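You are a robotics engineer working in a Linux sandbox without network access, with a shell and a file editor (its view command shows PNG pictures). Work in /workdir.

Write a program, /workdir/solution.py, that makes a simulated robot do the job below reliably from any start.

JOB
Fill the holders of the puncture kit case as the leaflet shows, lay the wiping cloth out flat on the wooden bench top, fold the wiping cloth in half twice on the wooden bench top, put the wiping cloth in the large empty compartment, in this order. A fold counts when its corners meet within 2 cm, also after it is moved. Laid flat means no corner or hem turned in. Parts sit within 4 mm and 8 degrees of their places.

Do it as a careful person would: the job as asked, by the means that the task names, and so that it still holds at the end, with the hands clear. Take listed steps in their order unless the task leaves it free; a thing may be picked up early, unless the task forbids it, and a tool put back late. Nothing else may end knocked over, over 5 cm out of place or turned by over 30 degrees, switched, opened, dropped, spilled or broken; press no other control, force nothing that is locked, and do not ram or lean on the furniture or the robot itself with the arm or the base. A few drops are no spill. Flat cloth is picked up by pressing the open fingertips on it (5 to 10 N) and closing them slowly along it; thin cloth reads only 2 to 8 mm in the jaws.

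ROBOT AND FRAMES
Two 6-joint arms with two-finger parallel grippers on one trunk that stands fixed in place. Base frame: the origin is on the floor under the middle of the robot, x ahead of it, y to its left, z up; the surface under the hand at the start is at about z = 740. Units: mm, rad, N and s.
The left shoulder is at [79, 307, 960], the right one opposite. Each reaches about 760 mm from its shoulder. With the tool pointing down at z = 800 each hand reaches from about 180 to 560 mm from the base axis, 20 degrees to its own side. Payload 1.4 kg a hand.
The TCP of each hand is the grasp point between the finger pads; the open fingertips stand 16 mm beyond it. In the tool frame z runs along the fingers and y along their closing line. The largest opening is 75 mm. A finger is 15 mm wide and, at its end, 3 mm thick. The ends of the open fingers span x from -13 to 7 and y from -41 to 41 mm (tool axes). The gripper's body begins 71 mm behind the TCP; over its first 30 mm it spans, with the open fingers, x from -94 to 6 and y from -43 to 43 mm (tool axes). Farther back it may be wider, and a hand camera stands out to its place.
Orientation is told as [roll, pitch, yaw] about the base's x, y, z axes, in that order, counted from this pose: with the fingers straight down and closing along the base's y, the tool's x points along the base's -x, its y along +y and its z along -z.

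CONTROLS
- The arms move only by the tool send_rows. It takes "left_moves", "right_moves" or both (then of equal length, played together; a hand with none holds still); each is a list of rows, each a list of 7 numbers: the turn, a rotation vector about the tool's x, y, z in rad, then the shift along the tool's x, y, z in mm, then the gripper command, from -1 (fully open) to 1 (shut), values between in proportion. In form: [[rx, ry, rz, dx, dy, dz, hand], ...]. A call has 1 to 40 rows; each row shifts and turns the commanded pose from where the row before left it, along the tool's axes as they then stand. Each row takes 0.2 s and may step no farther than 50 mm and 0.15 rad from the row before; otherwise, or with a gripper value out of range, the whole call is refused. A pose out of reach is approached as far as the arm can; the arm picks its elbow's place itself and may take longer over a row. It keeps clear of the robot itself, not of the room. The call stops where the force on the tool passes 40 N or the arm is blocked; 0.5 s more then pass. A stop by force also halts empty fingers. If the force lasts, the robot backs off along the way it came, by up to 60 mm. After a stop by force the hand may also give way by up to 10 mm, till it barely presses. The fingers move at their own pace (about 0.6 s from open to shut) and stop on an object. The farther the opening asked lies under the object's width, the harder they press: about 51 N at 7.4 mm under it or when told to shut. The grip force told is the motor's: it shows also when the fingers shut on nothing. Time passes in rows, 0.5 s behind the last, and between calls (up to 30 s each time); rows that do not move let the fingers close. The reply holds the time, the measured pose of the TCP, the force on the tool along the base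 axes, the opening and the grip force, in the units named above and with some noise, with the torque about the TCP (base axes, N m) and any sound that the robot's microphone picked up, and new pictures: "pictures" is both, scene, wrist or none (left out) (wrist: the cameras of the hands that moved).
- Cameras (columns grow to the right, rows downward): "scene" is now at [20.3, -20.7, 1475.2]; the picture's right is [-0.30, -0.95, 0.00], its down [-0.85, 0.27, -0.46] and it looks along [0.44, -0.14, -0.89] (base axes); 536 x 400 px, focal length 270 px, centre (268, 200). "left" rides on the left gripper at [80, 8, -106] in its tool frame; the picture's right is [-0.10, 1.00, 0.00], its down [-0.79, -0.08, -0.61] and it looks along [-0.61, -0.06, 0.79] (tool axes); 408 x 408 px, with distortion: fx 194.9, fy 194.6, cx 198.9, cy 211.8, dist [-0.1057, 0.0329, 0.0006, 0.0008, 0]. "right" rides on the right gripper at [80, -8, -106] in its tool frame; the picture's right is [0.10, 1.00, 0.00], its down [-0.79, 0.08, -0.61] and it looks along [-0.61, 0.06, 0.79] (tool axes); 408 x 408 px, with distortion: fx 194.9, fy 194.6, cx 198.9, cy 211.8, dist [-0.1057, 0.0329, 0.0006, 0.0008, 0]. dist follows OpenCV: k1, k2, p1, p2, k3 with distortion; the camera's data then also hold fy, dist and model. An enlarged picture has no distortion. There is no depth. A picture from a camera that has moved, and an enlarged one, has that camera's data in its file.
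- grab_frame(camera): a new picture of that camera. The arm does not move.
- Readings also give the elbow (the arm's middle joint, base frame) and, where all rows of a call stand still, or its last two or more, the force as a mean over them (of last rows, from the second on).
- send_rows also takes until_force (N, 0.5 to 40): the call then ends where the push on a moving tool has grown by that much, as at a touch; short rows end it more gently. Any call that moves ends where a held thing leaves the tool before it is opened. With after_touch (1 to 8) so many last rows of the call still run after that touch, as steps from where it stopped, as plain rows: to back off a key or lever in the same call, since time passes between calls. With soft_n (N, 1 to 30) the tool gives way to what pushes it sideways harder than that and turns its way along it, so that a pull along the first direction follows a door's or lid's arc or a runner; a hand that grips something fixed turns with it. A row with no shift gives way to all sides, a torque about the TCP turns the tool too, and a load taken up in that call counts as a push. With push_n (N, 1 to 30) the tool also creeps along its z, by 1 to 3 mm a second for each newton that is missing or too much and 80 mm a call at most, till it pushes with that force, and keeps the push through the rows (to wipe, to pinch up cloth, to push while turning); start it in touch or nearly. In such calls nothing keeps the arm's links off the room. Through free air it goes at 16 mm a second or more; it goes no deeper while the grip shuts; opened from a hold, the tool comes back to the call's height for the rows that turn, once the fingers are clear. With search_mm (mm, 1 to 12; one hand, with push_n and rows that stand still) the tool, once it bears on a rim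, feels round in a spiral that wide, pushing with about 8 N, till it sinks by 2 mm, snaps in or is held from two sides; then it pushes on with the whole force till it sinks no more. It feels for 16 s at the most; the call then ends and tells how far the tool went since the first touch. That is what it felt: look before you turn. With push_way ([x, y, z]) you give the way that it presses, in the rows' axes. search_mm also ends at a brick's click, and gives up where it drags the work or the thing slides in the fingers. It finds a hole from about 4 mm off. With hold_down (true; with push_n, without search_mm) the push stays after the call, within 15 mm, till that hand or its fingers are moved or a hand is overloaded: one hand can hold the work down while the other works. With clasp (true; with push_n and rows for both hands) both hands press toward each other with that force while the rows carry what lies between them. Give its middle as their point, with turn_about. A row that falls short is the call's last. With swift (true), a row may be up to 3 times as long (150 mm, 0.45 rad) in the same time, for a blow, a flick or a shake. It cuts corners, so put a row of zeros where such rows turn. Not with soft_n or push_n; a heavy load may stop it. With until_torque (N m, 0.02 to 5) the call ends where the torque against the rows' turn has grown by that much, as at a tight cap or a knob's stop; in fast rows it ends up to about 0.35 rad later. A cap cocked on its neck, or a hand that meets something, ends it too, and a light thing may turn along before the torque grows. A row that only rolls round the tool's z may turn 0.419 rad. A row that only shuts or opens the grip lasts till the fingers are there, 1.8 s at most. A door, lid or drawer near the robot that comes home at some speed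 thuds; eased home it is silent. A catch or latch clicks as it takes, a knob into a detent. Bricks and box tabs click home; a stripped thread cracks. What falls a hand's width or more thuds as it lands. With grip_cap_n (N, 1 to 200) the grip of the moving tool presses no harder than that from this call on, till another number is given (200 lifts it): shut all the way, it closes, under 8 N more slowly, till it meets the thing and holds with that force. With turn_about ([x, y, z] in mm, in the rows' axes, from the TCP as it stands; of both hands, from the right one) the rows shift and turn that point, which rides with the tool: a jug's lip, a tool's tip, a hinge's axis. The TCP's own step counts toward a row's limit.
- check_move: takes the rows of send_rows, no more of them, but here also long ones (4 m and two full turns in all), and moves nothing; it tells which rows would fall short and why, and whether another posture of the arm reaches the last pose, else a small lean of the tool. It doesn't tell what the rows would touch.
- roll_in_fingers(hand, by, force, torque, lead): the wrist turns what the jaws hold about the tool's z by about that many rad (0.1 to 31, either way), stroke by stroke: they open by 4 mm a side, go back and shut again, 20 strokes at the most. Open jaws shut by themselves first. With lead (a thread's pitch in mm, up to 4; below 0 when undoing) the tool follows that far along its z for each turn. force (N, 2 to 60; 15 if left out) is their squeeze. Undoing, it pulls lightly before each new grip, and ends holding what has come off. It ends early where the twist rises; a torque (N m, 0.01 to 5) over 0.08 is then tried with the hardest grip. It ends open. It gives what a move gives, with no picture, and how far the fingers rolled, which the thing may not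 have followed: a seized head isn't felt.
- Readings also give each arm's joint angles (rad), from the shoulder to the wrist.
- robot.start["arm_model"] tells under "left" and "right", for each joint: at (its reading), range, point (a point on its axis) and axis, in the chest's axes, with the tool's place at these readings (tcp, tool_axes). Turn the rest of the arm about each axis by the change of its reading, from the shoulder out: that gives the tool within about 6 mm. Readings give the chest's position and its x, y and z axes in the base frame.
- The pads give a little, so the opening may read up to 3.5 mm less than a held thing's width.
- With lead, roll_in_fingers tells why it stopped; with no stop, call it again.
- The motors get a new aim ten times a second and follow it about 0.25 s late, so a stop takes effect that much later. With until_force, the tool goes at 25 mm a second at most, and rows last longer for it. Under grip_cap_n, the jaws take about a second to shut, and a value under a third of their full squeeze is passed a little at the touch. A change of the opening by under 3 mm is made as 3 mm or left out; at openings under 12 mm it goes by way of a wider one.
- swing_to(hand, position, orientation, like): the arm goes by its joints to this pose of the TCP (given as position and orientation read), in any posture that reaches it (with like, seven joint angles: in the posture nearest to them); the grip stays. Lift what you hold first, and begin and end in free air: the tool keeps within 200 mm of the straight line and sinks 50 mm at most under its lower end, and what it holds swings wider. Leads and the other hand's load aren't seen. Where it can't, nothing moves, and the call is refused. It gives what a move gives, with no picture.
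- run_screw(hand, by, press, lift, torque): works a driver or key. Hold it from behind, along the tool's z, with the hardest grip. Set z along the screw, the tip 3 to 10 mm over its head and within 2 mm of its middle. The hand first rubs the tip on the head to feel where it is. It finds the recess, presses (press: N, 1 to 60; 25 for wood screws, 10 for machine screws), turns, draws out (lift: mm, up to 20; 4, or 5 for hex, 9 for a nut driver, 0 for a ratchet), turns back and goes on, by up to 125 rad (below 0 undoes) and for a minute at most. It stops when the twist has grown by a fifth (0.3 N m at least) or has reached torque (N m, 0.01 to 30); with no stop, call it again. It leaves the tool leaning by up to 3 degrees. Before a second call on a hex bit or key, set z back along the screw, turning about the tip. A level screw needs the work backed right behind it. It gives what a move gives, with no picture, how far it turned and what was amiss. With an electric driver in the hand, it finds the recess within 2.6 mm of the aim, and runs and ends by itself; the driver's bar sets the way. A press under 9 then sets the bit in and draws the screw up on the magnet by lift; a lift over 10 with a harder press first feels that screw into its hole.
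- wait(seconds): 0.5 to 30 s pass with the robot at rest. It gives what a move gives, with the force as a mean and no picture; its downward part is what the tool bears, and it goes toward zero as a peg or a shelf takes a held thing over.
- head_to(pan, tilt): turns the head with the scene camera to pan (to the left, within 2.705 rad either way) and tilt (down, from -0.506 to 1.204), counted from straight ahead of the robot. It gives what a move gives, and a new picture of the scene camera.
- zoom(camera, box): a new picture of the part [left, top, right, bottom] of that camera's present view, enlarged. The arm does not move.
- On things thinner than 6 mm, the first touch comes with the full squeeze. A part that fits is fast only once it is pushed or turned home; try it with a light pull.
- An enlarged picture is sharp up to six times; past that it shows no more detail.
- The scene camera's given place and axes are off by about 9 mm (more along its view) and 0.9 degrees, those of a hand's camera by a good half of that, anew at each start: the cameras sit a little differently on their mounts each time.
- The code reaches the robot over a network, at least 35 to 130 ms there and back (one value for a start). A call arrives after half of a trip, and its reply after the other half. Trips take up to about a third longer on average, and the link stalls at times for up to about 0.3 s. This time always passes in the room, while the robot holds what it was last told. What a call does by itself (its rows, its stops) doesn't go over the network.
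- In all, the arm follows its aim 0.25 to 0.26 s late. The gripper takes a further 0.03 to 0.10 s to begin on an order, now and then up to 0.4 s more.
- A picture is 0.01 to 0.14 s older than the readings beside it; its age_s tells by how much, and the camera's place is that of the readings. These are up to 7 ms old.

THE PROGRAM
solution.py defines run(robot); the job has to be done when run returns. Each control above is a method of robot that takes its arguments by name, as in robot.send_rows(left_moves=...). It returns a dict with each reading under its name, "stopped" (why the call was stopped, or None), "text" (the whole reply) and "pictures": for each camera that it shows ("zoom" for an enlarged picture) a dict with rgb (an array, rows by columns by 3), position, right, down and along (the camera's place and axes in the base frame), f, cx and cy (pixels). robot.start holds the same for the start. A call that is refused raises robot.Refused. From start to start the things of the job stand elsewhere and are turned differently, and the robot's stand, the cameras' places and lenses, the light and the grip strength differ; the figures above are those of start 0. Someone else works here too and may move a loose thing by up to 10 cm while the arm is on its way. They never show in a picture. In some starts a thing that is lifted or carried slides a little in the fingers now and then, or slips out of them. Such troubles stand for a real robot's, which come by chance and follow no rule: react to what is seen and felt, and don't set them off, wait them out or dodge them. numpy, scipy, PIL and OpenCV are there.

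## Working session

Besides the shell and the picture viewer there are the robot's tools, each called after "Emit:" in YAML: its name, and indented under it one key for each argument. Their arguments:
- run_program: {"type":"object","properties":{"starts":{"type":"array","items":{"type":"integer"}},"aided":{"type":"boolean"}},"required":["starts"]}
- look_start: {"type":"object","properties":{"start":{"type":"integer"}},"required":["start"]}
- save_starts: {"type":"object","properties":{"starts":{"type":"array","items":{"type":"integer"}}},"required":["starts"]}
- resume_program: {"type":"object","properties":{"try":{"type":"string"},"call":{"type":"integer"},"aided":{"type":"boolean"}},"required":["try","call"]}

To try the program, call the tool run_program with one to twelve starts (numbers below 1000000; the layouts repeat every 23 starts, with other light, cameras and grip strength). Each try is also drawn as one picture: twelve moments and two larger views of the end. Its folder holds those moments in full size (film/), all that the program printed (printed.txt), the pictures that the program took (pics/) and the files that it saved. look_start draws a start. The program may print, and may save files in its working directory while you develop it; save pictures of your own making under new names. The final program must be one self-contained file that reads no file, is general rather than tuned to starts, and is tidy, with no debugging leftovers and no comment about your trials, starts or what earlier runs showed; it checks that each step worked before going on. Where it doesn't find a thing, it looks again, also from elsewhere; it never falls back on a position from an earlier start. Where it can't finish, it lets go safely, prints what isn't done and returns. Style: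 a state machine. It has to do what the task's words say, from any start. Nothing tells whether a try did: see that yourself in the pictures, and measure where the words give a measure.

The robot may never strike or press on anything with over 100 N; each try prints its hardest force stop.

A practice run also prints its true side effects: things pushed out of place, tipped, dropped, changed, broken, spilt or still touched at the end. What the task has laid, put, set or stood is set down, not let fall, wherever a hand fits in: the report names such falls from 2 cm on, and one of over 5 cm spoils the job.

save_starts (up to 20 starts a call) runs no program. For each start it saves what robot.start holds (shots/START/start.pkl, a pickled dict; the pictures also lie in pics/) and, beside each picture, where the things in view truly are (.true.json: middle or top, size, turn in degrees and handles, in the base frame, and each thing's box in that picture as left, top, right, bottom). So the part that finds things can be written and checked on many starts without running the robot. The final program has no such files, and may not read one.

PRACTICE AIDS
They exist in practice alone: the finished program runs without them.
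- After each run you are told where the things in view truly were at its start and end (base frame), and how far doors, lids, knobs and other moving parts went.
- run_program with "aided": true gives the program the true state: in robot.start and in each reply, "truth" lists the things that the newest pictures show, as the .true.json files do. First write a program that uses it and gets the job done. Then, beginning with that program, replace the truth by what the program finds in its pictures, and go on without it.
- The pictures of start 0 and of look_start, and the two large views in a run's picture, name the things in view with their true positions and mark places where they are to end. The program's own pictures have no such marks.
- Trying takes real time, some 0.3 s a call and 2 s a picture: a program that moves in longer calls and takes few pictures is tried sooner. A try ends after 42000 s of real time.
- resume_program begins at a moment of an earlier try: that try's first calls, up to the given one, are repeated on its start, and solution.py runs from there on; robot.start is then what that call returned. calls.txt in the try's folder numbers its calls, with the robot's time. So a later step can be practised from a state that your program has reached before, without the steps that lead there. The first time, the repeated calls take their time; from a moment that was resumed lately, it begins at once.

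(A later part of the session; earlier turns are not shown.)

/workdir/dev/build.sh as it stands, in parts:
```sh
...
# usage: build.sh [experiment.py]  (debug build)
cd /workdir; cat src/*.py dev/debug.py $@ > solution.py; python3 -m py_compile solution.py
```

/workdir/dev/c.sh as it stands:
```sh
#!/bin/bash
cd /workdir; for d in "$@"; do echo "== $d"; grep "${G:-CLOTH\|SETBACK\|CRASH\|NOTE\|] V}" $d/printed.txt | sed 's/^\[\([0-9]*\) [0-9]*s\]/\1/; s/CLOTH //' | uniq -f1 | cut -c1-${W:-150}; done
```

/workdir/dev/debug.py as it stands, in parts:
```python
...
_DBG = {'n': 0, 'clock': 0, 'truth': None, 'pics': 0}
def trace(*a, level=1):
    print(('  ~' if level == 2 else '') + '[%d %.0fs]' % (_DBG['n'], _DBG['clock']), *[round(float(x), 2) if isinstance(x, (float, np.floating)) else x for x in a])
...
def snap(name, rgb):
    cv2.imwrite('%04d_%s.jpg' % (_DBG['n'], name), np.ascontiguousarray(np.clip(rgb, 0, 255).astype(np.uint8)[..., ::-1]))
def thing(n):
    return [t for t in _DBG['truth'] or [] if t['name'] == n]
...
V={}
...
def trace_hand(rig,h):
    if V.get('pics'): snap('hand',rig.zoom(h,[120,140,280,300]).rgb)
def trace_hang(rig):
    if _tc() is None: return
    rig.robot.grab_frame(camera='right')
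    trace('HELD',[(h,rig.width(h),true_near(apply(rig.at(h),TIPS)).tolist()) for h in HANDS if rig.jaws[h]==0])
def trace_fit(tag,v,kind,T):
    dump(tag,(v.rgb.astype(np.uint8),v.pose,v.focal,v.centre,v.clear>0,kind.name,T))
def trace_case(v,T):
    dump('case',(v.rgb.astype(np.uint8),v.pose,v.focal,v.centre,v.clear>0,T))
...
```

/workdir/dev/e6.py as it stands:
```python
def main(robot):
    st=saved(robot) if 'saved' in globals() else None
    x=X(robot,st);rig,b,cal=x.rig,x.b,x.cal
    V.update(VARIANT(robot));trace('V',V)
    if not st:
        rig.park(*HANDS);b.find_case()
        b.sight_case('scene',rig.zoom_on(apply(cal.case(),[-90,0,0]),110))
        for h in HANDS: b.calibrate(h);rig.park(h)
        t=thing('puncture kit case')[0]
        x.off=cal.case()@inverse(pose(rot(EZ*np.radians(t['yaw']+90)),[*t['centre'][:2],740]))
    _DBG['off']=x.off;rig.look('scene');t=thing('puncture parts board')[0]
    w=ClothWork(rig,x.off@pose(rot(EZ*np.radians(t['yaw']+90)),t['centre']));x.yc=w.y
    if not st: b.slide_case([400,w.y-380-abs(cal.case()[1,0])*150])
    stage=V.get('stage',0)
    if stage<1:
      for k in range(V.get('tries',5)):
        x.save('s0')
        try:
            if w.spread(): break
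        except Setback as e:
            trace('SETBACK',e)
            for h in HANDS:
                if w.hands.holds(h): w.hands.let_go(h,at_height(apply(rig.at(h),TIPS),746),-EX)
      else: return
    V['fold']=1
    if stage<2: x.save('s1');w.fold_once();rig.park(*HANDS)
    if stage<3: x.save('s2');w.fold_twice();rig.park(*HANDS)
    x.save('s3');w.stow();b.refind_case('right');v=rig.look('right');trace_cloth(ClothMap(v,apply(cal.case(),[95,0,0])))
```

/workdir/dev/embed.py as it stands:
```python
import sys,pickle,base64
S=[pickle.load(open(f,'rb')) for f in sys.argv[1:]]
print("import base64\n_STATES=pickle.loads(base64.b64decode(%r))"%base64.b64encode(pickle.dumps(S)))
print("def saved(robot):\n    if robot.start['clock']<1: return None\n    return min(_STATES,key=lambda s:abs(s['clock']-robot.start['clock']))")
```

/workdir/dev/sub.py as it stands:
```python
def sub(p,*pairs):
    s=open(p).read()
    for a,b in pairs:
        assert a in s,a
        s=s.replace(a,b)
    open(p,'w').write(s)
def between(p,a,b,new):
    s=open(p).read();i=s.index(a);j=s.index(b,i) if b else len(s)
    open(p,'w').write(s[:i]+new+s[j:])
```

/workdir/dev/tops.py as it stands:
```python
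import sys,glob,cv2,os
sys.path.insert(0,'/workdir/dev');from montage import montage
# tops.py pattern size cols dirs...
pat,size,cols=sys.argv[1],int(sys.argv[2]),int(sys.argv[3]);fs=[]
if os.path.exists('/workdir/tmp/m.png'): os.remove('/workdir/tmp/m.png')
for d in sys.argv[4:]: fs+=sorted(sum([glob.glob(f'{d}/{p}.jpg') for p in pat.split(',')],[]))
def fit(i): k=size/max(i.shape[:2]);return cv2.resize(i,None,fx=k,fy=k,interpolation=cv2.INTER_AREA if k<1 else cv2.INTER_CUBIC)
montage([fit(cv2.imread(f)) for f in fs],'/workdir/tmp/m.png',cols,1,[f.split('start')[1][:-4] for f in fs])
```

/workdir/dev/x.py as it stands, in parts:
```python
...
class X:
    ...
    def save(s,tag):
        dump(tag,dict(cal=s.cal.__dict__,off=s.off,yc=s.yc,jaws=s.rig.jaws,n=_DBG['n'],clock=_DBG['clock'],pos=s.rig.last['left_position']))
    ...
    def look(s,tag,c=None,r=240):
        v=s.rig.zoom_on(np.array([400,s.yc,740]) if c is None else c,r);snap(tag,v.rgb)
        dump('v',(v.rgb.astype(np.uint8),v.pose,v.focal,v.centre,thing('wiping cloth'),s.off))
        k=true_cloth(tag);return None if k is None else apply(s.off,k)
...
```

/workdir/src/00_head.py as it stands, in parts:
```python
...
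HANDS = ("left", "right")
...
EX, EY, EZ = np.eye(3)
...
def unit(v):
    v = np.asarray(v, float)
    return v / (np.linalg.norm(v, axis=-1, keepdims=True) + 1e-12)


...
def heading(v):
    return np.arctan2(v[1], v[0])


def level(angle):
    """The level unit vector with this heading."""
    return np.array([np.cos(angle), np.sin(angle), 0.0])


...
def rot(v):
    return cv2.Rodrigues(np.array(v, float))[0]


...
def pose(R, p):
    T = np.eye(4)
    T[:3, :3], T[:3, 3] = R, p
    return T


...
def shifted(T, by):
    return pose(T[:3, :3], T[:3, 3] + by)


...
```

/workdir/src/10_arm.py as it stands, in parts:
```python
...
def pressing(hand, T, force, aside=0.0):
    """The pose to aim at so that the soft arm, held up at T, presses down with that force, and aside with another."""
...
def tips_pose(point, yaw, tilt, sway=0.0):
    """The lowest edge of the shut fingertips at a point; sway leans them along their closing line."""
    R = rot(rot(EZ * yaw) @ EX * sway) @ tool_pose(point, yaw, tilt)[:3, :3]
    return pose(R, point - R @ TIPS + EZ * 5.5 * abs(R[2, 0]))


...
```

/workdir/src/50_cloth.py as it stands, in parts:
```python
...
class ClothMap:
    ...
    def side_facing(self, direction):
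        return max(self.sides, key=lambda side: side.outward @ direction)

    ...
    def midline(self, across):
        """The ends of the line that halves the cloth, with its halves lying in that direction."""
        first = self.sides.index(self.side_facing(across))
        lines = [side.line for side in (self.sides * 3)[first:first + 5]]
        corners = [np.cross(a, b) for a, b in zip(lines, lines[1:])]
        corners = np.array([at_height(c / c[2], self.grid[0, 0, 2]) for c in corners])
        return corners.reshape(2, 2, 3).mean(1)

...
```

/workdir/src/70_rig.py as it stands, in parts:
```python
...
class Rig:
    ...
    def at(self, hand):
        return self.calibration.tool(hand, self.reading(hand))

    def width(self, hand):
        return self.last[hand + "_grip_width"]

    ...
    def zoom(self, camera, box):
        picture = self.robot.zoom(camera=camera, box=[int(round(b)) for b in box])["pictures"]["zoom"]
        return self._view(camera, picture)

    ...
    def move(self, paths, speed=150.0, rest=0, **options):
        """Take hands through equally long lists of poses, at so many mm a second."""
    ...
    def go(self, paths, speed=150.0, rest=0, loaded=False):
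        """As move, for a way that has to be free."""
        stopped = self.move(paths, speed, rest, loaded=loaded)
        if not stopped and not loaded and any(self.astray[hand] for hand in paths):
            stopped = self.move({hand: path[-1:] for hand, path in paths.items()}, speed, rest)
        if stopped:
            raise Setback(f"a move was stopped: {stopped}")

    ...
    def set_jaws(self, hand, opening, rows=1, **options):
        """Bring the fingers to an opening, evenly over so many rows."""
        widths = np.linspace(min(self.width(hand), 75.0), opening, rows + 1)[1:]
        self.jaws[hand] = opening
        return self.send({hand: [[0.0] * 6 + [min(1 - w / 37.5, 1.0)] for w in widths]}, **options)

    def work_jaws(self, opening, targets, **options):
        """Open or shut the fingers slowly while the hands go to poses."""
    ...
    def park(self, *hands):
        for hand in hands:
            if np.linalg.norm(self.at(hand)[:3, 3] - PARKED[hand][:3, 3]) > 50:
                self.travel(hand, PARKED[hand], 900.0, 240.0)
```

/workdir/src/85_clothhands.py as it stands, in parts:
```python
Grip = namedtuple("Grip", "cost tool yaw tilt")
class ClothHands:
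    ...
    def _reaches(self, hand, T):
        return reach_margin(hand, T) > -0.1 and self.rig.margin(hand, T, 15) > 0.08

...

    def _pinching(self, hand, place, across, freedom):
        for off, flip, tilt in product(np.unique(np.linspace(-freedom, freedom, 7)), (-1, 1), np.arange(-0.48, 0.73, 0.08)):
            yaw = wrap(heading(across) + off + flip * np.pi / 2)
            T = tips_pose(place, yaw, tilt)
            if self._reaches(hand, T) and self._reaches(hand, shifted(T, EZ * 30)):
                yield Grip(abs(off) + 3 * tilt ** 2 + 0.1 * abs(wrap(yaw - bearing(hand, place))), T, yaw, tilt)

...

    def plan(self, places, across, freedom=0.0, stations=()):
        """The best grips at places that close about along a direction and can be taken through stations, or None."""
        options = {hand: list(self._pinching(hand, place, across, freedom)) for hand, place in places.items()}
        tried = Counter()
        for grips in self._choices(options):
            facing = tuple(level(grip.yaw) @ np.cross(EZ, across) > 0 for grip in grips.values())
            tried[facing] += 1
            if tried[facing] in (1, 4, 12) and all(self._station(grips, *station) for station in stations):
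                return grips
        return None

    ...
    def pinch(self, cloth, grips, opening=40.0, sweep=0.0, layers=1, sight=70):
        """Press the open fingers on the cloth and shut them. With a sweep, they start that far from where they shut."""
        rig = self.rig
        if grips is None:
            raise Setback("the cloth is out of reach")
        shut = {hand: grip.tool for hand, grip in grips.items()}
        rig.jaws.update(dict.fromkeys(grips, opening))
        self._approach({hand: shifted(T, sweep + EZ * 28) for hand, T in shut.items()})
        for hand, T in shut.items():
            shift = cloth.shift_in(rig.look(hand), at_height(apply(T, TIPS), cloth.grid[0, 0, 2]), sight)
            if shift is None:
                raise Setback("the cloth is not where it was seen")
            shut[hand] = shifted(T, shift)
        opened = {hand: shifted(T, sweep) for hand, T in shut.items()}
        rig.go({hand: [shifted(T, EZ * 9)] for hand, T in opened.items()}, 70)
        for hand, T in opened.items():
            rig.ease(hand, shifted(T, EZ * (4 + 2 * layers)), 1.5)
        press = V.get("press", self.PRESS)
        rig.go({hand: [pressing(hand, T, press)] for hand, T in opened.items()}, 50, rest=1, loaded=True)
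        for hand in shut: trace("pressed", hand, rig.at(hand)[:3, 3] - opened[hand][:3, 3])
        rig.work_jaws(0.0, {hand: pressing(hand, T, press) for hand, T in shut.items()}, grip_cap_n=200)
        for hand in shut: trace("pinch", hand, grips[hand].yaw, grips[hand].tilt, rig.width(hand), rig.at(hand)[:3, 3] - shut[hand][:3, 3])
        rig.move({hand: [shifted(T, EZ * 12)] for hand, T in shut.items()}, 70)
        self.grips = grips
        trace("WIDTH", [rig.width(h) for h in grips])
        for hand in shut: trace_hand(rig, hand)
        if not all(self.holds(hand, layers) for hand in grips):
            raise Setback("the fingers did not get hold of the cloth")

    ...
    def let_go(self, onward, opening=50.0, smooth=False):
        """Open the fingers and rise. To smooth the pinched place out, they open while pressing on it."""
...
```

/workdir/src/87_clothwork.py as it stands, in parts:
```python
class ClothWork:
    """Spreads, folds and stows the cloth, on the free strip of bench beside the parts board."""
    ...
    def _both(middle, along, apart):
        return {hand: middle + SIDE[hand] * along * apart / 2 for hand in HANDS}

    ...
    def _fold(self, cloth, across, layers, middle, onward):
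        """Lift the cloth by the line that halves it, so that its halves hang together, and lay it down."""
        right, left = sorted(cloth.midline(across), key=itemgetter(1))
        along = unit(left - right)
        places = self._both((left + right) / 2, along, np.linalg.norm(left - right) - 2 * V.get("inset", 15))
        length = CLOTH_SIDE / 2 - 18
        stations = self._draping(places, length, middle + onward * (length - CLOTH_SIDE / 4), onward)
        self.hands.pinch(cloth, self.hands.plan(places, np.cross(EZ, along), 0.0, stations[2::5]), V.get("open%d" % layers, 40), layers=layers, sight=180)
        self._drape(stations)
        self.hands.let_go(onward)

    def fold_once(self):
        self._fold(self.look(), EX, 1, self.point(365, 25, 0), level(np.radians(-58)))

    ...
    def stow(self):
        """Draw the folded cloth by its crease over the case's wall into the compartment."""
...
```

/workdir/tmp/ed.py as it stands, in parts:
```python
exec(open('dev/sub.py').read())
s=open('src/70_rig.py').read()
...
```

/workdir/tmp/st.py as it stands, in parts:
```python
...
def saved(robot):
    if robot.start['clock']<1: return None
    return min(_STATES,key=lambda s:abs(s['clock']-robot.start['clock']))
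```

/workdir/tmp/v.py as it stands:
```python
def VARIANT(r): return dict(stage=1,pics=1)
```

View /workdir/tmp/m.png

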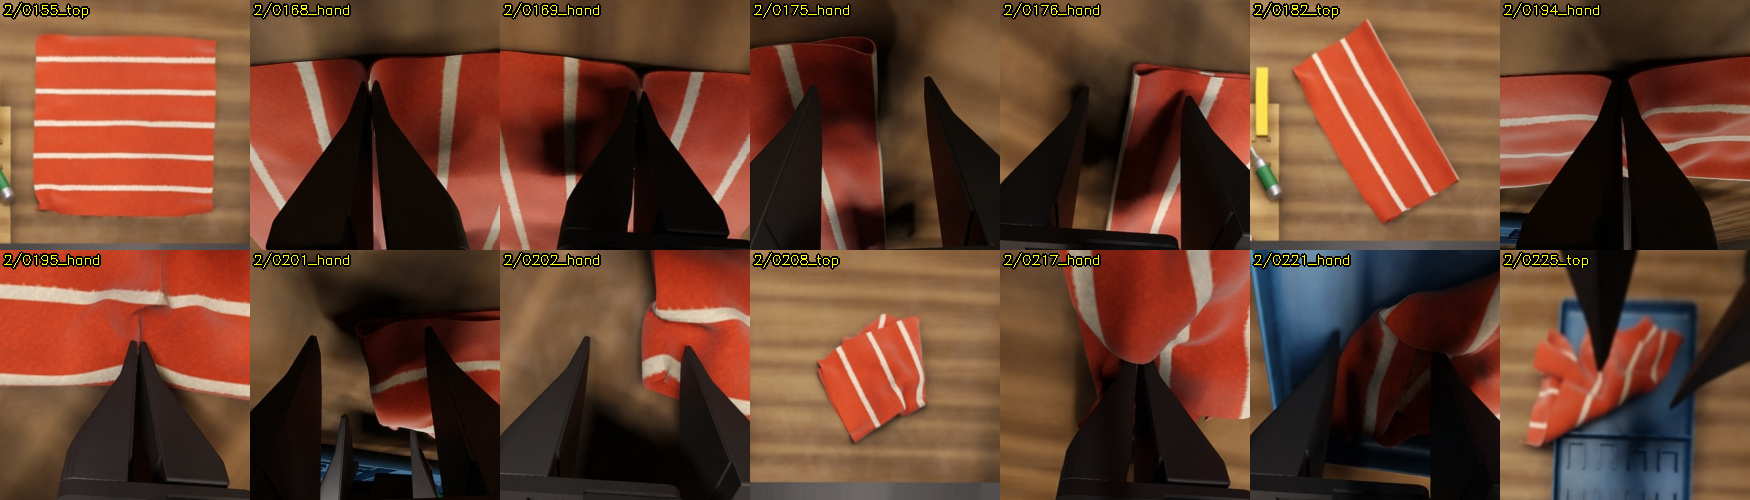

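```bash
cd /workdir && ls runs/040_start2/*_s[23].pkl && cat > tmp/s.py <<'E'
exec(open('dev/sub.py').read())
sub('src/85_clothhands.py',
("def _pinching(self, hand, place, across, freedom):","def _pinching(self, hand, place, across, freedom, dip):"),
("T = tips_pose(place, yaw, tilt)\n            if self._reaches(hand, T) and","T = tips_pose(place, yaw, tilt, flip * dip)\n            if self._reaches(hand, T) and"),
("def plan(self, places, across, freedom=0.0, stations=()):","def plan(self, places, across, freedom=0.0, stations=(), dip=0.0):"),
("self._pinching(hand, place, across, freedom))","self._pinching(hand, place, across, freedom, dip))"))
E
python3 tmp/s.py; cat > dev/e10.py <<'E'
def main(robot):
    st=saved(robot)
    x=X(robot,st);rig,b,cal=x.rig,x.b,x.cal
    V.update(VARIANT(robot))
    _DBG['off']=x.off;rig.look('scene');t=thing('puncture parts board')[0]
    w=ClothWork(rig,x.off@pose(rot(EZ*np.radians(t['yaw']+90)),t['centre']));V['fold']=1
    h='left'
    for pos,d,sweep,dip in V['tests']:
        cloth=w.look();e=cloth.side_facing(level(np.radians(122)))
        p=e.points[np.abs((e.points-e.middle)@e.along-pos).argmin()];op=d+12
        start=p-e.outward*(d-op/2);sw=e.outward*op/2*sweep;shut=start-sw
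        trace('TEST',pos,d,sweep,dip)
        try: w.hands.pinch(cloth,w.hands.plan({h:shut},e.outward,0,(),dip),op,sw,2,sight=180)
        except Setback as er: trace(er)
        T=rig.at(h);rig.go({h:[shifted(T,EZ*25)]});trace('up',rig.width(h));snap('hand',rig.zoom(h,[120,140,280,300]).rgb)
        rig.go({h:[shifted(T,EZ*-4)]});w.hands.let_go(e.outward*0)
E
python3 dev/embed.py runs/040_start2/*_s2.pkl > tmp/st.py; echo "def VARIANT(r): return dict(tests=[(0,25,1,0.0),(70,25,1,0.1),(-70,25,1,0.2),(0,25,0,0.1),(70,18,1,0.1),(-70,25,1.5,0.3)])" > tmp/v.py; dev/build.sh dev/x.py tmp/st.py tmp/v.py dev/e10.py
```

```text
runs/040_start2/0179_s2.pkl
runs/040_start2/0205_s3.pkl
```

Emit:
resume_program:
  try: "040_start2"
  call: 179
  aided: true

```text
start 2: the program ran to its end; ended at 406 s after 92 calls; force stops 0; side effects: wiping cloth is still touched; picture: runs/041_start2/film.png
truly, at the start (base frame, mm): puncture kit case middle [339.0, -52.0, 751.0], turned -91.0 degrees; tyre lever middle [395.0, 105.0, 755.0], turned -90.0 degrees; tyre lever middle [330.0, 153.0, 755.0], turned -90.0 degrees; gas cartridge middle [330.0, 197.0, 760.0], turned -90.0 degrees; gas cartridge middle [284.0, 100.0, 760.0], turned -61.0 degrees; patch tin middle [349.0, 258.0, 760.0], turned -45.0 degrees; spoke key middle [248.0, 238.0, 757.0], turned 10.0 degrees; glue bottle middle [182.0, 129.0, 775.0], turned -170.0 degrees; wiping cloth middle [555.0, 296.0, 757.0], its own corners [[578.0, 324.0, 744.0], [626.0, 273.0, 741.0], [494.0, 244.0, 741.0], [462.0, 387.0, 739.0]], 27% lying open; wooden bench top top [540.0, -250.0, 740.0], turned -90.0 degrees; large empty compartment top [435.0, -54.0, 744.0], turned -91.0 degrees; puncture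 parts board middle [270.0, 175.0, 746.0], turned -90.0 degrees
truly, at the end (base frame, mm): puncture kit case middle [396.0, -471.0, 751.0], turned -92.0 degrees; tyre lever middle [395.0, 105.0, 755.0], turned -90.0 degrees; tyre lever middle [330.0, 153.0, 755.0], turned -90.0 degrees; gas cartridge middle [330.0, 197.0, 760.0], turned -90.0 degrees; gas cartridge middle [284.0, 100.0, 760.0], turned -61.0 degrees; patch tin middle [349.0, 258.0, 760.0], turned -45.0 degrees; spoke key middle [248.0, 238.0, 757.0], turned 10.0 degrees; glue bottle middle [182.0, 129.0, 775.0], turned -170.0 degrees; wiping cloth middle [346.0, -54.0, 744.0], its own corners [[428.0, 71.0, 741.0], [442.0, 55.0, 748.0], [199.0, -68.0, 741.0], [201.0, -52.0, 741.0]], 50% lying open; wooden bench top top [540.0, -250.0, 740.0], turned -90.0 degrees; large empty compartment top [492.0, -475.0, 744.0], turned -92.0 degrees; puncture parts board middle [270.0, 175.0, 746.0], turned -90.0 degrees
```

```bash
cd /workdir && G='TEST\|CLOTH\|] up\|pinch\|pressed\|CRASH\|NOTE' dev/c.sh runs/041*; python3 dev/tops.py '*top,*hand' 250 6 runs/041*
```

```text
== runs/041_start2
187 39 u 10.8 0.51 top 22 455 62 4|459 50 8|220 -85 1|217 -75 1
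187 TEST 0 25 1 0.0
195 pressed left [-1.82  3.69 -2.68]
196 pinch left 0.52 0.0 1.6 [-7.47 12.41 -1.99]
198 up 1.6
207 37 u 11.3 0.49 top 22 442 61 1|455 48 8|222 -84 1|224 -71 2
207 TEST 70 25 1 0.1
213 pressed left [-3.44  6.27 -2.28]
214 pinch left 0.54 0.0 1.6 [-6.96 13.1  -0.41]
216 up 1.6
225 37 u 11.2 0.49 top 21 444 61 2|456 48 8|212 -76 1|220 -64 1
225 TEST -70 25 1 0.2
231 pressed left [-4.03  5.12 -2.58]
232 pinch left 0.54 0.0 0.7 [-11.75  15.95  -4.92]
233 NOTE send_rows stopped in row 4 (left hand): the held thing left the tool; the commanded pose is now the measured one
234 up 0.0
242 37 u 11.2 0.50 top 22 442 62 2|451 50 8|212 -76 1|218 -65 1
242 TEST 0 25 0 0.1
249 pressed left [-3.92  5.7  -3.11]
250 NOTE send_rows stopped in row 6 (left hand): the held thing left the tool; the commanded pose is now the measured one
251 pinch left 0.55 0.0 2.0 [-0.49  2.15 -3.  ]
253 up 1.9
261 37 u 11.3 0.50 top 23 432 72 1|446 56 8|204 -64 1|206 -47 1
261 TEST 70 18 1 0.1
266 NOTE send_rows {'left hand out of reach, approached as far as the arm can': "row 3 (row 3: the arm would meet the robot's body; short by 6.0 mm an
268 up 29.7
CRASH ValueError('max() iterable argument is empty') [('run', 2409), ('main', 2434), ('let_go', 2187), ('work_jaws', 1415)]
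```

View /workdir/tmp/m.png

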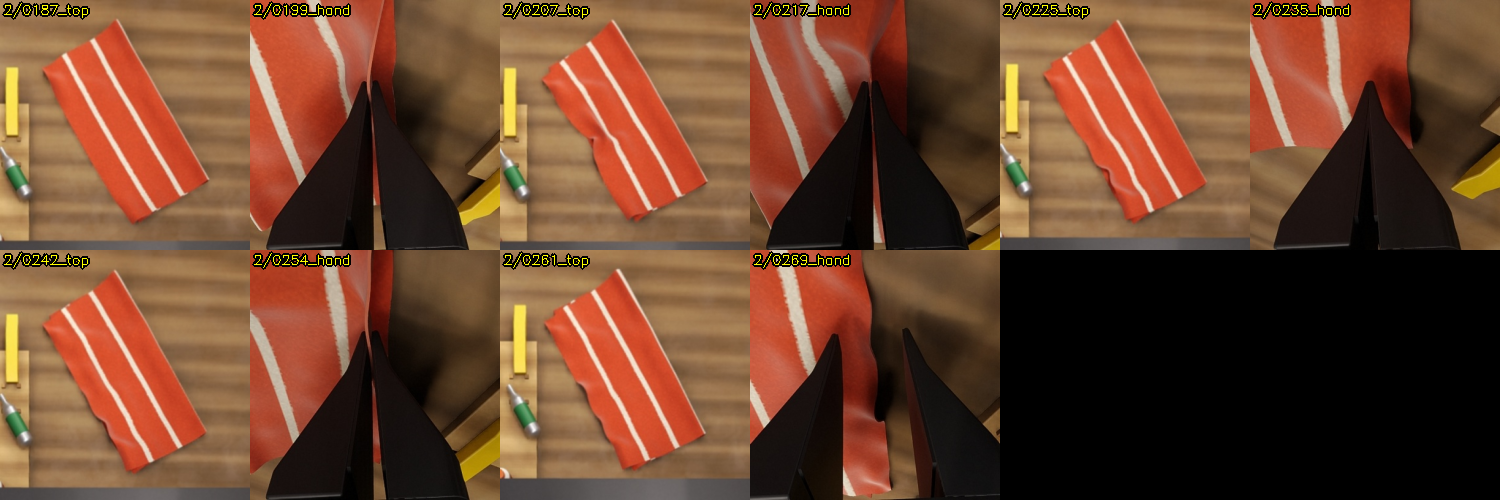

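```bash
cd /workdir; sed -n '/def fold_twice/,/def stow/p' tmp/old87.py; grep -H "] pinch" runs/0[0-2]*/printed.txt | awk '{print}' | grep -E " (3\.[0-9]|[4-9]\.[0-9]) \[" | cut -c6-110 | head -30
```

```text
    def fold_twice(self):
        """Bring the right end over to the left one."""
        cloth, hand = self.look(), "right"
        start, end = cloth.side_facing(-EY), cloth.side_facing(EY)
        crease = cloth.side_facing(-EX)
        ahead, aside = -crease.along, -crease.outward
        self.hands.pinch(hand, cloth, start.ends[0] + start.along * V.get("inset2", 78), -ahead, layers=2,
                         depth=V.get("depth2", 34), then=[end.middle - ahead * 35])
        held = at_height(apply(self.rig.at(hand), TIPS), BENCH_Z)
        self.hands.carry({hand: [held + ahead * d + EZ * z for d, z in ((25, 35), (60, 72), (105, 90), (155, 62))]})
        corner = self._corner_ahead(hand, end.ends[0], ahead, aside)
        goal = held + ahead * ((corner - held) @ ahead - V.get("short2", 34))
        self.hands.carry({hand: [goal - ahead * 20 + EZ * 38, goal + EZ * 22]}, 80)
        trace_hang(self.rig)
        self.hands.let_go(hand, goal + EZ * (V.get("z1", 5) + 5), ahead, stroke=V.get("stroke", 0))

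    def stow(self):
010_start1/printed.txt:[64 105s] pinch left None 4.8 [ 3.04 -3.77 -1.98] [-1.2  1.   9.4]
010_start1/printed.txt:[71 122s] pinch right None 3.8 [ 3.43  2.18 -1.33] [-1.2 -0.4  8.9]
012_start7/printed.txt:[90 144s] pinch left stopped in row 12 (left hand): the held thing left the tool; 
012_start7/printed.txt:[112 187s] pinch left None 6.4 [-1.68  0.13 -2.37] [0.2 0.8 9. ]
016_start1/printed.txt:[53 70s] pinch left -0.07 0.18 4.8 [-5.61 -9.19 -5.99] [-0.8 -1.6  8.3]
016_start7/printed.txt:[97 161s] pinch right 1.56 0.0 3.6 [ 5.52  1.72 -1.6 ] [5.2 0.4 6.7]
019_start7/printed.txt:[72 103s] pinch right -1.4 0.0 3.2 [-13.73  -3.41  -0.78] [-2.1 -1.4  8.2]
020_start7/printed.txt:[124 202s] pinch left 0.05 0.24 4.0 [-3.41 11.2  -3.34] [-4.4  4.9  9.1]
020_start7/printed.txt:[137 224s] pinch right 0.05 0.0 3.5 [  1.32 -10.36   0.76] [ 0.5 -0.2  8.1]
023_start7/printed.txt:[106 181s] pinch right 0.0 8.4 [0.76 0.93 0.83] [-0.5 -0.4  9.2]
024_start13/printed.txt:[125 202s] pinch left -1.53 0.18 3.4 [-11.93   3.51  -1.77] [-2.4  0.   8.1]
024_start13/printed.txt:[131 212s] pinch right 1.62 0.18 3.0 [-12.57  -0.8   -2.88] [-4.2  0.6 10.9]
024_start13/printed.txt:[153 251s] pinch left -1.59 0.18 3.0 [-9.81  3.72 -1.04] [-2.   1.3  8.7]
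024_start13/printed.txt:[158 259s] pinch right 1.55 0.18 8.0 [-11.32  -2.33  -1.04] [-0.2  3.   7.3]
024_start2/printed.txt:[70 104s] pinch left -1.78 0.72 4.2 [-2.57  0.7  -6.15] [ 3.  -0.7  7.3]
024_start2/printed.txt:[97 154s] pinch left -1.59 0.24 4.3 [ 3.46  1.2  -5.99] [ 3.8 -0.7  7.8]
024_start2/printed.txt:[154 254s] pinch left -1.58 0.18 3.2 [-11.42   3.36  -1.08] [-2.8  0.6  8.2]
024_start2/printed.txt:[182 296s] pinch right -0.03 0.18 3.9 [-6.53 -9.32 -2.32] [-2.5 -3.4  6.5]
024_start2/printed.txt:[199 320s] pinch right -0.07 0.18 3.5 [ -4.42 -14.43  -1.34] [-1.5 -2.6  9.4]
025_start0/printed.txt:[102 164s] pinch right -1.53 0.0 4.0 [-6.88 -2.19  1.29] [-4.9 -1.9 15.8]
025_start0/printed.txt:[124 198s] pinch right 0.04 0.01 8.6 [-2.06 -5.63 -1.8 ] [ 0.4 -1.7 12.3]
025_start1/printed.txt:[127 205s] pinch left -1.6 0.16 4.2 [-10.56   2.43   0.04] [-3.8  0.9  9.7]
025_start1/printed.txt:[132 213s] pinch right -1.6 0.0 3.1 [-8.48 -1.5   1.9 ] [-2.6  0.3 12.4]
025_start11/printed.txt:[56 75s] pinch left -0.34 0.05 3.2 [-5.74 -9.96 -4.07] [-1.9 -1.1  9.3]
025_start13/printed.txt:[120 202s] pinch left -1.49 0.16 3.0 [-10.39   1.44  -0.93] [-2.4  0.2  8.6]
025_start14/printed.txt:[56 76s] pinch left -0.4 0.42 5.9 [-8.56 -5.78 -0.85] [ 3.5 -1.5  8.8]
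025_start3/printed.txt:[99 161s] pinch right -0.18 0.24 3.6 [-9.58 -6.71 -5.99] [-7.8 -3.1  7.1]
025_start4/printed.txt:[95 152s] pinch right -1.1 0.0 8.1 [-7.55 -6.17 -0.48] [-1.7 -0.9 10.2]
025_start4/printed.txt:[110 181s] pinch right 0.56 0.09 4.3 [ 4.02 -5.45 -2.57] [ 0.6 -1.3  9.7]
025_start7/printed.txt:[79 110s] pinch left -1.51 0.16 3.5 [-11.4    1.71  -1.98] [-2.   1.6  6.6]
```

```bash
cd /workdir && cat > tmp/s.py <<'E'
exec(open('dev/sub.py').read())
sub('src/85_clothhands.py',
("rig.work_jaws(0.0, {hand: pressing(hand, T, press) for hand, T in shut.items()}, grip_cap_n=200)",
"""aside = -unit(sweep + 0 * EX) * V.get("aside", 0)
        if V.get("aside"): rig.go({hand: [pressing(hand, T, press, aside)] for hand, T in opened.items()}, 50, loaded=True)
        rig.work_jaws(0.0, {hand: pressing(hand, T, press, aside) for hand, T in shut.items()}, grip_cap_n=200)"""))
E
python3 tmp/s.py; grep -n "def unit" -A3 src/00_head.py; cat > dev/e10.py <<'E'
def main(robot):
    st=saved(robot)
    x=X(robot,st);rig,b,cal=x.rig,x.b,x.cal
    V.update(VARIANT(robot))
    _DBG['off']=x.off;rig.look('scene');t=thing('puncture parts board')[0]
    w=ClothWork(rig,x.off@pose(rot(EZ*np.radians(t['yaw']+90)),t['centre']));V['fold']=1
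    for (h,face,pos),(d,sweep,dip,press,aside) in zip([('left',122,0),('left',32,0),('right',212,0),('right',-58,0),('left',122,-80)],V['tests']):
        V.update(press=press,aside=aside)
        cloth=w.look();e=cloth.side_facing(level(np.radians(face)))
        p=e.points[np.abs((e.points-e.middle)@e.along-pos).argmin()];op=d+10
        start=p-e.outward*(d-op/2);sw=e.outward*op/2*sweep;shut=start-sw
        trace('TEST',h,face,d,sweep,dip,press,aside)
        try: w.hands.pinch(cloth,w.hands.plan({h:shut},e.outward,0,(),dip),op,sw,2,sight=180)
        except Setback as er: trace('TEST',er);rig.set_jaws(h,40);continue
        T=rig.at(h);rig.move({h:[shifted(T,EZ*25)]});trace('up',rig.width(h));snap('hand',rig.zoom(h,[120,140,280,300]).rgb)
        rig.go({h:[shifted(T,EZ*-4)]});w.hands.let_go(e.outward*0)
    w.look()
E
echo "def VARIANT(r): return dict(tests=[(40,1,0,4,2),(40,1,0,8.5,4),(40,1,0.08,4,3),(40,1,0,6,3)])" > tmp/v.py; dev/build.sh dev/x.py tmp/st.py tmp/v.py dev/e10.py
```

```text
25:def unit(v):
26-    v = np.asarray(v, float)
27-    return v / (np.linalg.norm(v, axis=-1, keepdims=True) + 1e-12)
28-
```

Emit:
resume_program:
  try: "040_start2"
  call: 179
  aided: true

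```text
start 2: the program ran to its end; ended at 393 s after 73 calls; force stops 0; side effects: none; picture: runs/042_start2/film.png
truly, at the start (base frame, mm): puncture kit case middle [339.0, -52.0, 751.0], turned -91.0 degrees; tyre lever middle [395.0, 105.0, 755.0], turned -90.0 degrees; tyre lever middle [330.0, 153.0, 755.0], turned -90.0 degrees; gas cartridge middle [330.0, 197.0, 760.0], turned -90.0 degrees; gas cartridge middle [284.0, 100.0, 760.0], turned -61.0 degrees; patch tin middle [349.0, 258.0, 760.0], turned -45.0 degrees; spoke key middle [248.0, 238.0, 757.0], turned 10.0 degrees; glue bottle middle [182.0, 129.0, 775.0], turned -170.0 degrees; wiping cloth middle [555.0, 296.0, 757.0], its own corners [[578.0, 324.0, 744.0], [626.0, 273.0, 741.0], [494.0, 244.0, 741.0], [462.0, 387.0, 739.0]], 27% lying open; wooden bench top top [540.0, -250.0, 740.0], turned -90.0 degrees; large empty compartment top [435.0, -54.0, 744.0], turned -91.0 degrees; puncture parts board middle [270.0, 175.0, 746.0], turned -90.0 degrees
truly, at the end (base frame, mm): puncture kit case middle [396.0, -471.0, 751.0], turned -92.0 degrees; tyre lever middle [395.0, 105.0, 755.0], turned -90.0 degrees; tyre lever middle [330.0, 153.0, 755.0], turned -90.0 degrees; gas cartridge middle [330.0, 197.0, 760.0], turned -90.0 degrees; gas cartridge middle [284.0, 100.0, 760.0], turned -61.0 degrees; patch tin middle [349.0, 258.0, 760.0], turned -45.0 degrees; spoke key middle [248.0, 238.0, 757.0], turned 10.0 degrees; glue bottle middle [182.0, 129.0, 775.0], turned -170.0 degrees; wiping cloth middle [361.0, -78.0, 747.0], its own corners [[447.0, 39.0, 741.0], [439.0, 8.0, 743.0], [218.0, -99.0, 741.0], [223.0, -80.0, 741.0]], 43% lying open; wooden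 bench top top [540.0, -250.0, 740.0], turned -90.0 degrees; large empty compartment top [492.0, -475.0, 744.0], turned -92.0 degrees; puncture parts board middle [270.0, 175.0, 746.0], turned -90.0 degrees
```

```bash
cd /workdir && G='TEST\|CLOTH\|] up\|pinch\|CRASH\|NOTE' dev/c.sh runs/042*; python3 dev/tops.py '*top,*hand' 200 9 runs/042*
```

```text
== runs/042_start2
187 39 u 10.8 0.51 top 22 455 62 4|459 50 8|220 -85 1|217 -75 1
187 TEST left 122 40 1 0 4 2
196 pinch left 0.52 0.0 2.4 [ 3.32 -3.75 -2.25]
198 up 2.4
207 35 u 11.8 0.48 top 26 441 55 1|463 40 7|231 -68 1|244 -47 1
207 TEST left 32 40 1 0 8.5 4
215 pinch left -0.88 0.16 3.7 [-14.13  -7.35  -5.74]
217 up 3.6
226 34 u 12.0 0.46 top 24 444 39 1|444 10 2|221 -72 1|234 -52 1
226 TEST right 212 40 1 0.08 4 3
228 NOTE send_rows {'right hand out of reach, approached as far as the arm can': "row 1 (row 1: the arm would meet the robot's body; short by 7.0 mm a
228 TEST a move was stopped: right hand out of reach, approached as far as the arm can: row 1 (row 1: the arm would meet the robot's body; short by 7.
233 34 u 12.0 0.46 top 24 444 39 1|444 10 2|221 -72 1|234 -52 1
233 TEST right -58 40 1 0 6 3
241 pinch right 0.45 0.0 3.1 [-5.75  8.35 -3.24]
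243 up 3.1
252 33 u 12.5 0.43 top 32 451 40 1|443 9 3|221 -95 1|226 -77 1
```

View /workdir/tmp/m.png

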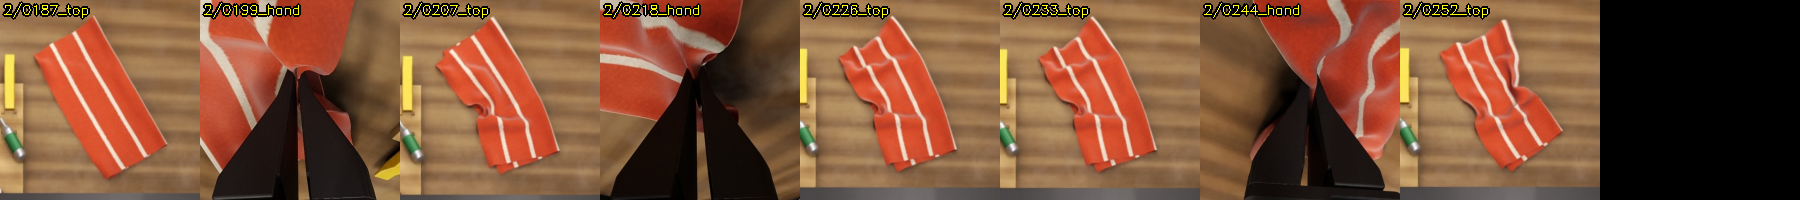

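```bash
cd /workdir
cat > tmp/s.py <<'E'
exec(open('dev/sub.py').read())
sub('src/85_clothhands.py',
("""aside = -unit(sweep + 0 * EX) * V.get("aside", 0)
        if V.get("aside"): rig.go({hand: [pressing(hand, T, press, aside)] for hand, T in opened.items()}, 50, loaded=True)
        rig.work_jaws(0.0, {hand: pressing(hand, T, press, aside) for hand, T in shut.items()}, grip_cap_n=200)""",
"rig.work_jaws(0.0, {hand: pressing(hand, T, press) for hand, T in shut.items()}, grip_cap_n=200)"),
("""        for hand in shut: trace("pressed", hand, rig.at(hand)[:3, 3] - opened[hand][:3, 3])
""","""        for hand in shut: trace_hand(rig, hand)
"""))
sub('src/87_clothwork.py',
("""        places = self._both((left + right) / 2, along, np.linalg.norm(left - right) - 2 * V.get("inset", 15))
""","""        insets = V.get("insets%d" % layers, (15, 15))
        places = {"left": left - along * insets[0], "right": right + along * insets[1]}
"""))
sub('dev/debug.py',("    rig.robot.grab_frame(camera='right')\n","    rig.robot.grab_frame(camera='right')\n    if V.get('pics'):\n        for h in HANDS:\n            if rig.jaws[h]==0: snap('hand',rig.zoom(h,[100,40,300,240]).rgb)\n"))
sub('dev/e6.py',("    x.save('s3');w.stow()","    x.save('s3')\n    if V.get('nostow'): return w.look()\n    w.stow()"))
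E
python3 tmp/s.py; echo "def VARIANT(r): return dict(stage=2,pics=1,insets2=(7,8),nostow=1)" > tmp/v.py; dev/build.sh dev/x.py tmp/st.py tmp/v.py dev/e6.py
```

```text
(no output)
```

Emit:
resume_program:
  try: "040_start2"
  call: 179
  aided: true

```text
start 2: the program ran to its end; ended at 313 s after 24 calls; force stops 0; side effects: wiping cloth is still touched; picture: runs/043_start2/film.png
truly, at the start (base frame, mm): puncture kit case middle [339.0, -52.0, 751.0], turned -91.0 degrees; tyre lever middle [395.0, 105.0, 755.0], turned -90.0 degrees; tyre lever middle [330.0, 153.0, 755.0], turned -90.0 degrees; gas cartridge middle [330.0, 197.0, 760.0], turned -90.0 degrees; gas cartridge middle [284.0, 100.0, 760.0], turned -61.0 degrees; patch tin middle [349.0, 258.0, 760.0], turned -45.0 degrees; spoke key middle [248.0, 238.0, 757.0], turned 10.0 degrees; glue bottle middle [182.0, 129.0, 775.0], turned -170.0 degrees; wiping cloth middle [555.0, 296.0, 757.0], its own corners [[578.0, 324.0, 744.0], [626.0, 273.0, 741.0], [494.0, 244.0, 741.0], [462.0, 387.0, 739.0]], 27% lying open; wooden bench top top [540.0, -250.0, 740.0], turned -90.0 degrees; large empty compartment top [435.0, -54.0, 744.0], turned -91.0 degrees; puncture parts board middle [270.0, 175.0, 746.0], turned -90.0 degrees
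truly, at the end (base frame, mm): puncture kit case middle [396.0, -471.0, 751.0], turned -92.0 degrees; tyre lever middle [395.0, 105.0, 755.0], turned -90.0 degrees; tyre lever middle [330.0, 153.0, 755.0], turned -90.0 degrees; gas cartridge middle [330.0, 197.0, 760.0], turned -90.0 degrees; gas cartridge middle [284.0, 100.0, 760.0], turned -61.0 degrees; patch tin middle [349.0, 258.0, 760.0], turned -45.0 degrees; spoke key middle [248.0, 238.0, 757.0], turned 10.0 degrees; glue bottle middle [182.0, 129.0, 775.0], turned -170.0 degrees; wiping cloth middle [365.0, -67.0, 743.0], its own corners [[452.0, 59.0, 744.0], [455.0, 47.0, 748.0], [218.0, -90.0, 741.0], [215.0, -80.0, 741.0]], 50% lying open; large empty compartment top [492.0, -475.0, 744.0], turned -92.0 degrees; puncture parts board middle [270.0, 175.0, 746.0], turned -90.0 degrees
```

```bash
cd /workdir && G='TEST\|CLOTH\|HELD\|pinch\|CRASH\|NOTE' dev/c.sh runs/043*; python3 dev/tops.py '*top,*hand' 300 5 runs/043*
```

```text
== runs/043_start2
187 39 u 10.8 0.51 top 22 455 62 4|459 50 8|220 -85 1|217 -75 1
199 NOTE send_rows stopped in row 5 (left hand): the held thing left the tool; the commanded pose is now the measured one
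200 pinch left -1.05 0.4 0.9 [-6.4   6.83 -4.6 ]
200 pinch right -1.05 -0.4 0.0 [ 1.4  -4.61 -5.94]
CRASH Setback('the fingers did not get hold of the cloth') [('run', 2413), ('main', 2449), ('fold_twice', 2282), ('_fold', 2274), ('pinch', 2153)]
```

View /workdir/tmp/m.png

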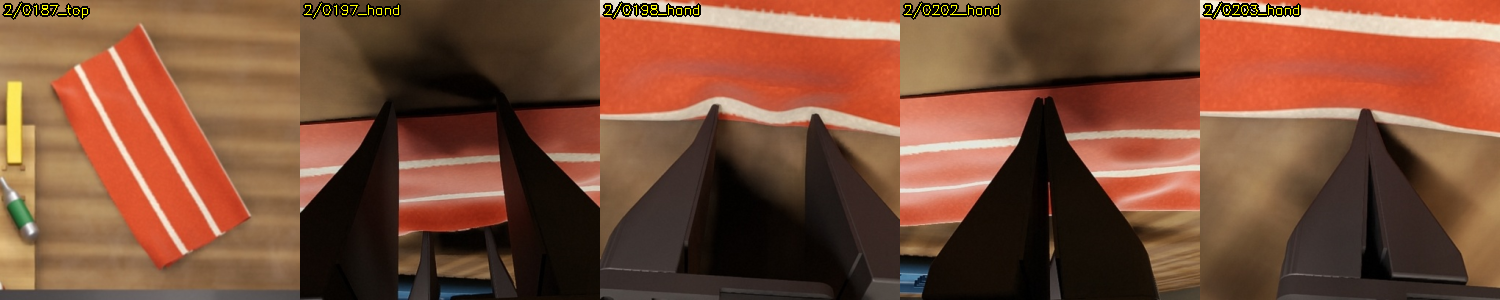

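```bash
cd /workdir && cat > tmp/s.py <<'E'
exec(open('dev/sub.py').read())
sub('src/87_clothwork.py',
("""        right, left = sorted(cloth.midline(across), key=itemgetter(1))
""","""        right, left = sorted(cloth.midline(across) + across * V.get("shift%d" % layers, 0), key=itemgetter(1))
"""))
E
python3 tmp/s.py; cat > dev/e10.py <<'E'
def main(robot):
    st=saved(robot)
    x=X(robot,st);rig,b,cal=x.rig,x.b,x.cal
    V.update(VARIANT(robot))
    _DBG['off']=x.off;rig.look('scene');t=thing('puncture parts board')[0]
    w=ClothWork(rig,x.off@pose(rot(EZ*np.radians(t['yaw']+90)),t['centre']));V['fold']=1
    if V['stage']<2: w.fold_once();rig.park(*HANDS);x.save('s2')
    V['pics']=1;h='left'
    for pos,inset,tilt in V['tests']:
        cloth=w.look();e=cloth.side_facing(level(np.radians(122)))
        p=e.points[np.abs((e.points-e.middle)@e.along-pos).argmin()]-e.outward*inset;yaw=heading(-e.outward)
        trace('TEST',pos,inset,tilt)
        try: w.hands.pinch(cloth,{h:Grip(0,tips_pose(p,yaw,tilt),yaw,tilt)},40,0,2,sight=180)
        except Setback as er: trace('TEST',er)
        T=rig.at(h);rig.move({h:[shifted(T,EZ*20)]});trace('up',rig.width(h));snap('hand',rig.zoom(h,[120,110,280,270]).rgb)
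        rig.go({h:[shifted(T,EZ*-4)]});w.hands.let_go(e.outward*0,44,smooth=True)
    w.look()
E
python3 dev/embed.py runs/024_start2/*_s1.pkl > tmp/st.py; echo "def VARIANT(r): return dict(stage=1,shift1=-10,tests=[(0,7,0.12),(-85,9,0.0)])" > tmp/v.py; dev/build.sh dev/x.py tmp/st.py tmp/v.py dev/e10.py
```

```text
(no output)
```

Emit:
resume_program:
  try: "024_start2"
  call: 147
  aided: true

```text
start 2: the program ran to its end; ended at 350 s after 73 calls; force stops 0; side effects: none; picture: runs/044_start2/film.png
truly, at the start (base frame, mm): puncture kit case middle [339.0, -52.0, 751.0], turned -91.0 degrees; tyre lever middle [395.0, 105.0, 755.0], turned -90.0 degrees; tyre lever middle [330.0, 153.0, 755.0], turned -90.0 degrees; gas cartridge middle [330.0, 197.0, 760.0], turned -90.0 degrees; gas cartridge middle [284.0, 100.0, 760.0], turned -61.0 degrees; patch tin middle [349.0, 258.0, 760.0], turned -45.0 degrees; spoke key middle [248.0, 238.0, 757.0], turned 10.0 degrees; glue bottle middle [182.0, 129.0, 775.0], turned -170.0 degrees; wiping cloth middle [555.0, 296.0, 757.0], its own corners [[578.0, 324.0, 744.0], [626.0, 273.0, 741.0], [494.0, 244.0, 741.0], [462.0, 387.0, 739.0]], 27% lying open; wooden bench top top [540.0, -250.0, 740.0], turned -90.0 degrees; large empty compartment top [435.0, -54.0, 744.0], turned -91.0 degrees; puncture parts board middle [270.0, 175.0, 746.0], turned -90.0 degrees
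truly, at the end (base frame, mm): puncture kit case middle [396.0, -471.0, 751.0], turned -92.0 degrees; tyre lever middle [395.0, 105.0, 755.0], turned -90.0 degrees; tyre lever middle [330.0, 153.0, 755.0], turned -90.0 degrees; gas cartridge middle [330.0, 197.0, 760.0], turned -90.0 degrees; gas cartridge middle [284.0, 100.0, 760.0], turned -61.0 degrees; patch tin middle [349.0, 258.0, 760.0], turned -45.0 degrees; spoke key middle [248.0, 238.0, 757.0], turned 10.0 degrees; glue bottle middle [182.0, 129.0, 775.0], turned -170.0 degrees; wiping cloth middle [360.0, -57.0, 744.0], its own corners [[437.0, 55.0, 742.0], [412.0, 62.0, 742.0], [210.0, -62.0, 741.0], [222.0, -86.0, 744.0]], 51% lying open; wooden bench top top [540.0, -250.0, 740.0], turned -90.0 degrees; large empty compartment top [492.0, -475.0, 744.0], turned -92.0 degrees; puncture parts board middle [270.0, 175.0, 746.0], turned -90.0 degrees
```

```bash
cd /workdir && G='TEST\|CLOTH\|HELD\|pinch\|] up\|CRASH\|NOTE\|shift' dev/c.sh runs/044*; python3 dev/tops.py '*top,*hand' 300 5 runs/044*
```

```text
== runs/044_start2
155 74 u 1.0 0.98 top 11 244 45 1|509 41 1|500 -231 3|239 -225 1
160 shift_in [-1.41  2.77 -0.27 -2.15] 1.0
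161 shift_in [ 1.73 -3.4   0.37 -2.36] 0.86
167 pinch left -1.58 0.08 2.0 [-2.    0.86 -3.74]
167 pinch right 1.56 0.08 2.6 [-1.2  -0.65 -3.27]
171 HELD [('left', 2.0, [17, -3, -103]), ('right', 2.6, [-4, -9, -105])]
179 40 u 10.3 0.52 top 27 468 45 7|456 62 6|214 -66 1|226 -87 4
179 TEST 0 7 0.12
182 shift_in [-2.62  0.38 -0.2  -0.2 ] 1.27
186 pinch left -1.08 0.12 1.9 [-2.82  3.97 -3.96]
189 up 1.9
199 39 u 10.7 0.51 top 26 446 53 7|432 68 6|215 -57 1|225 -82 4
199 TEST -85 9 0.0
202 shift_in [-3.36  1.07 -0.54  4.69] 0.78
206 pinch left -1.04 0.0 2.1 [-0.44  2.82 -4.51]
209 up 2.1
220 39 u 10.7 0.51 top 25 441 56 2|416 63 2|214 -58 1|225 -83 4
```

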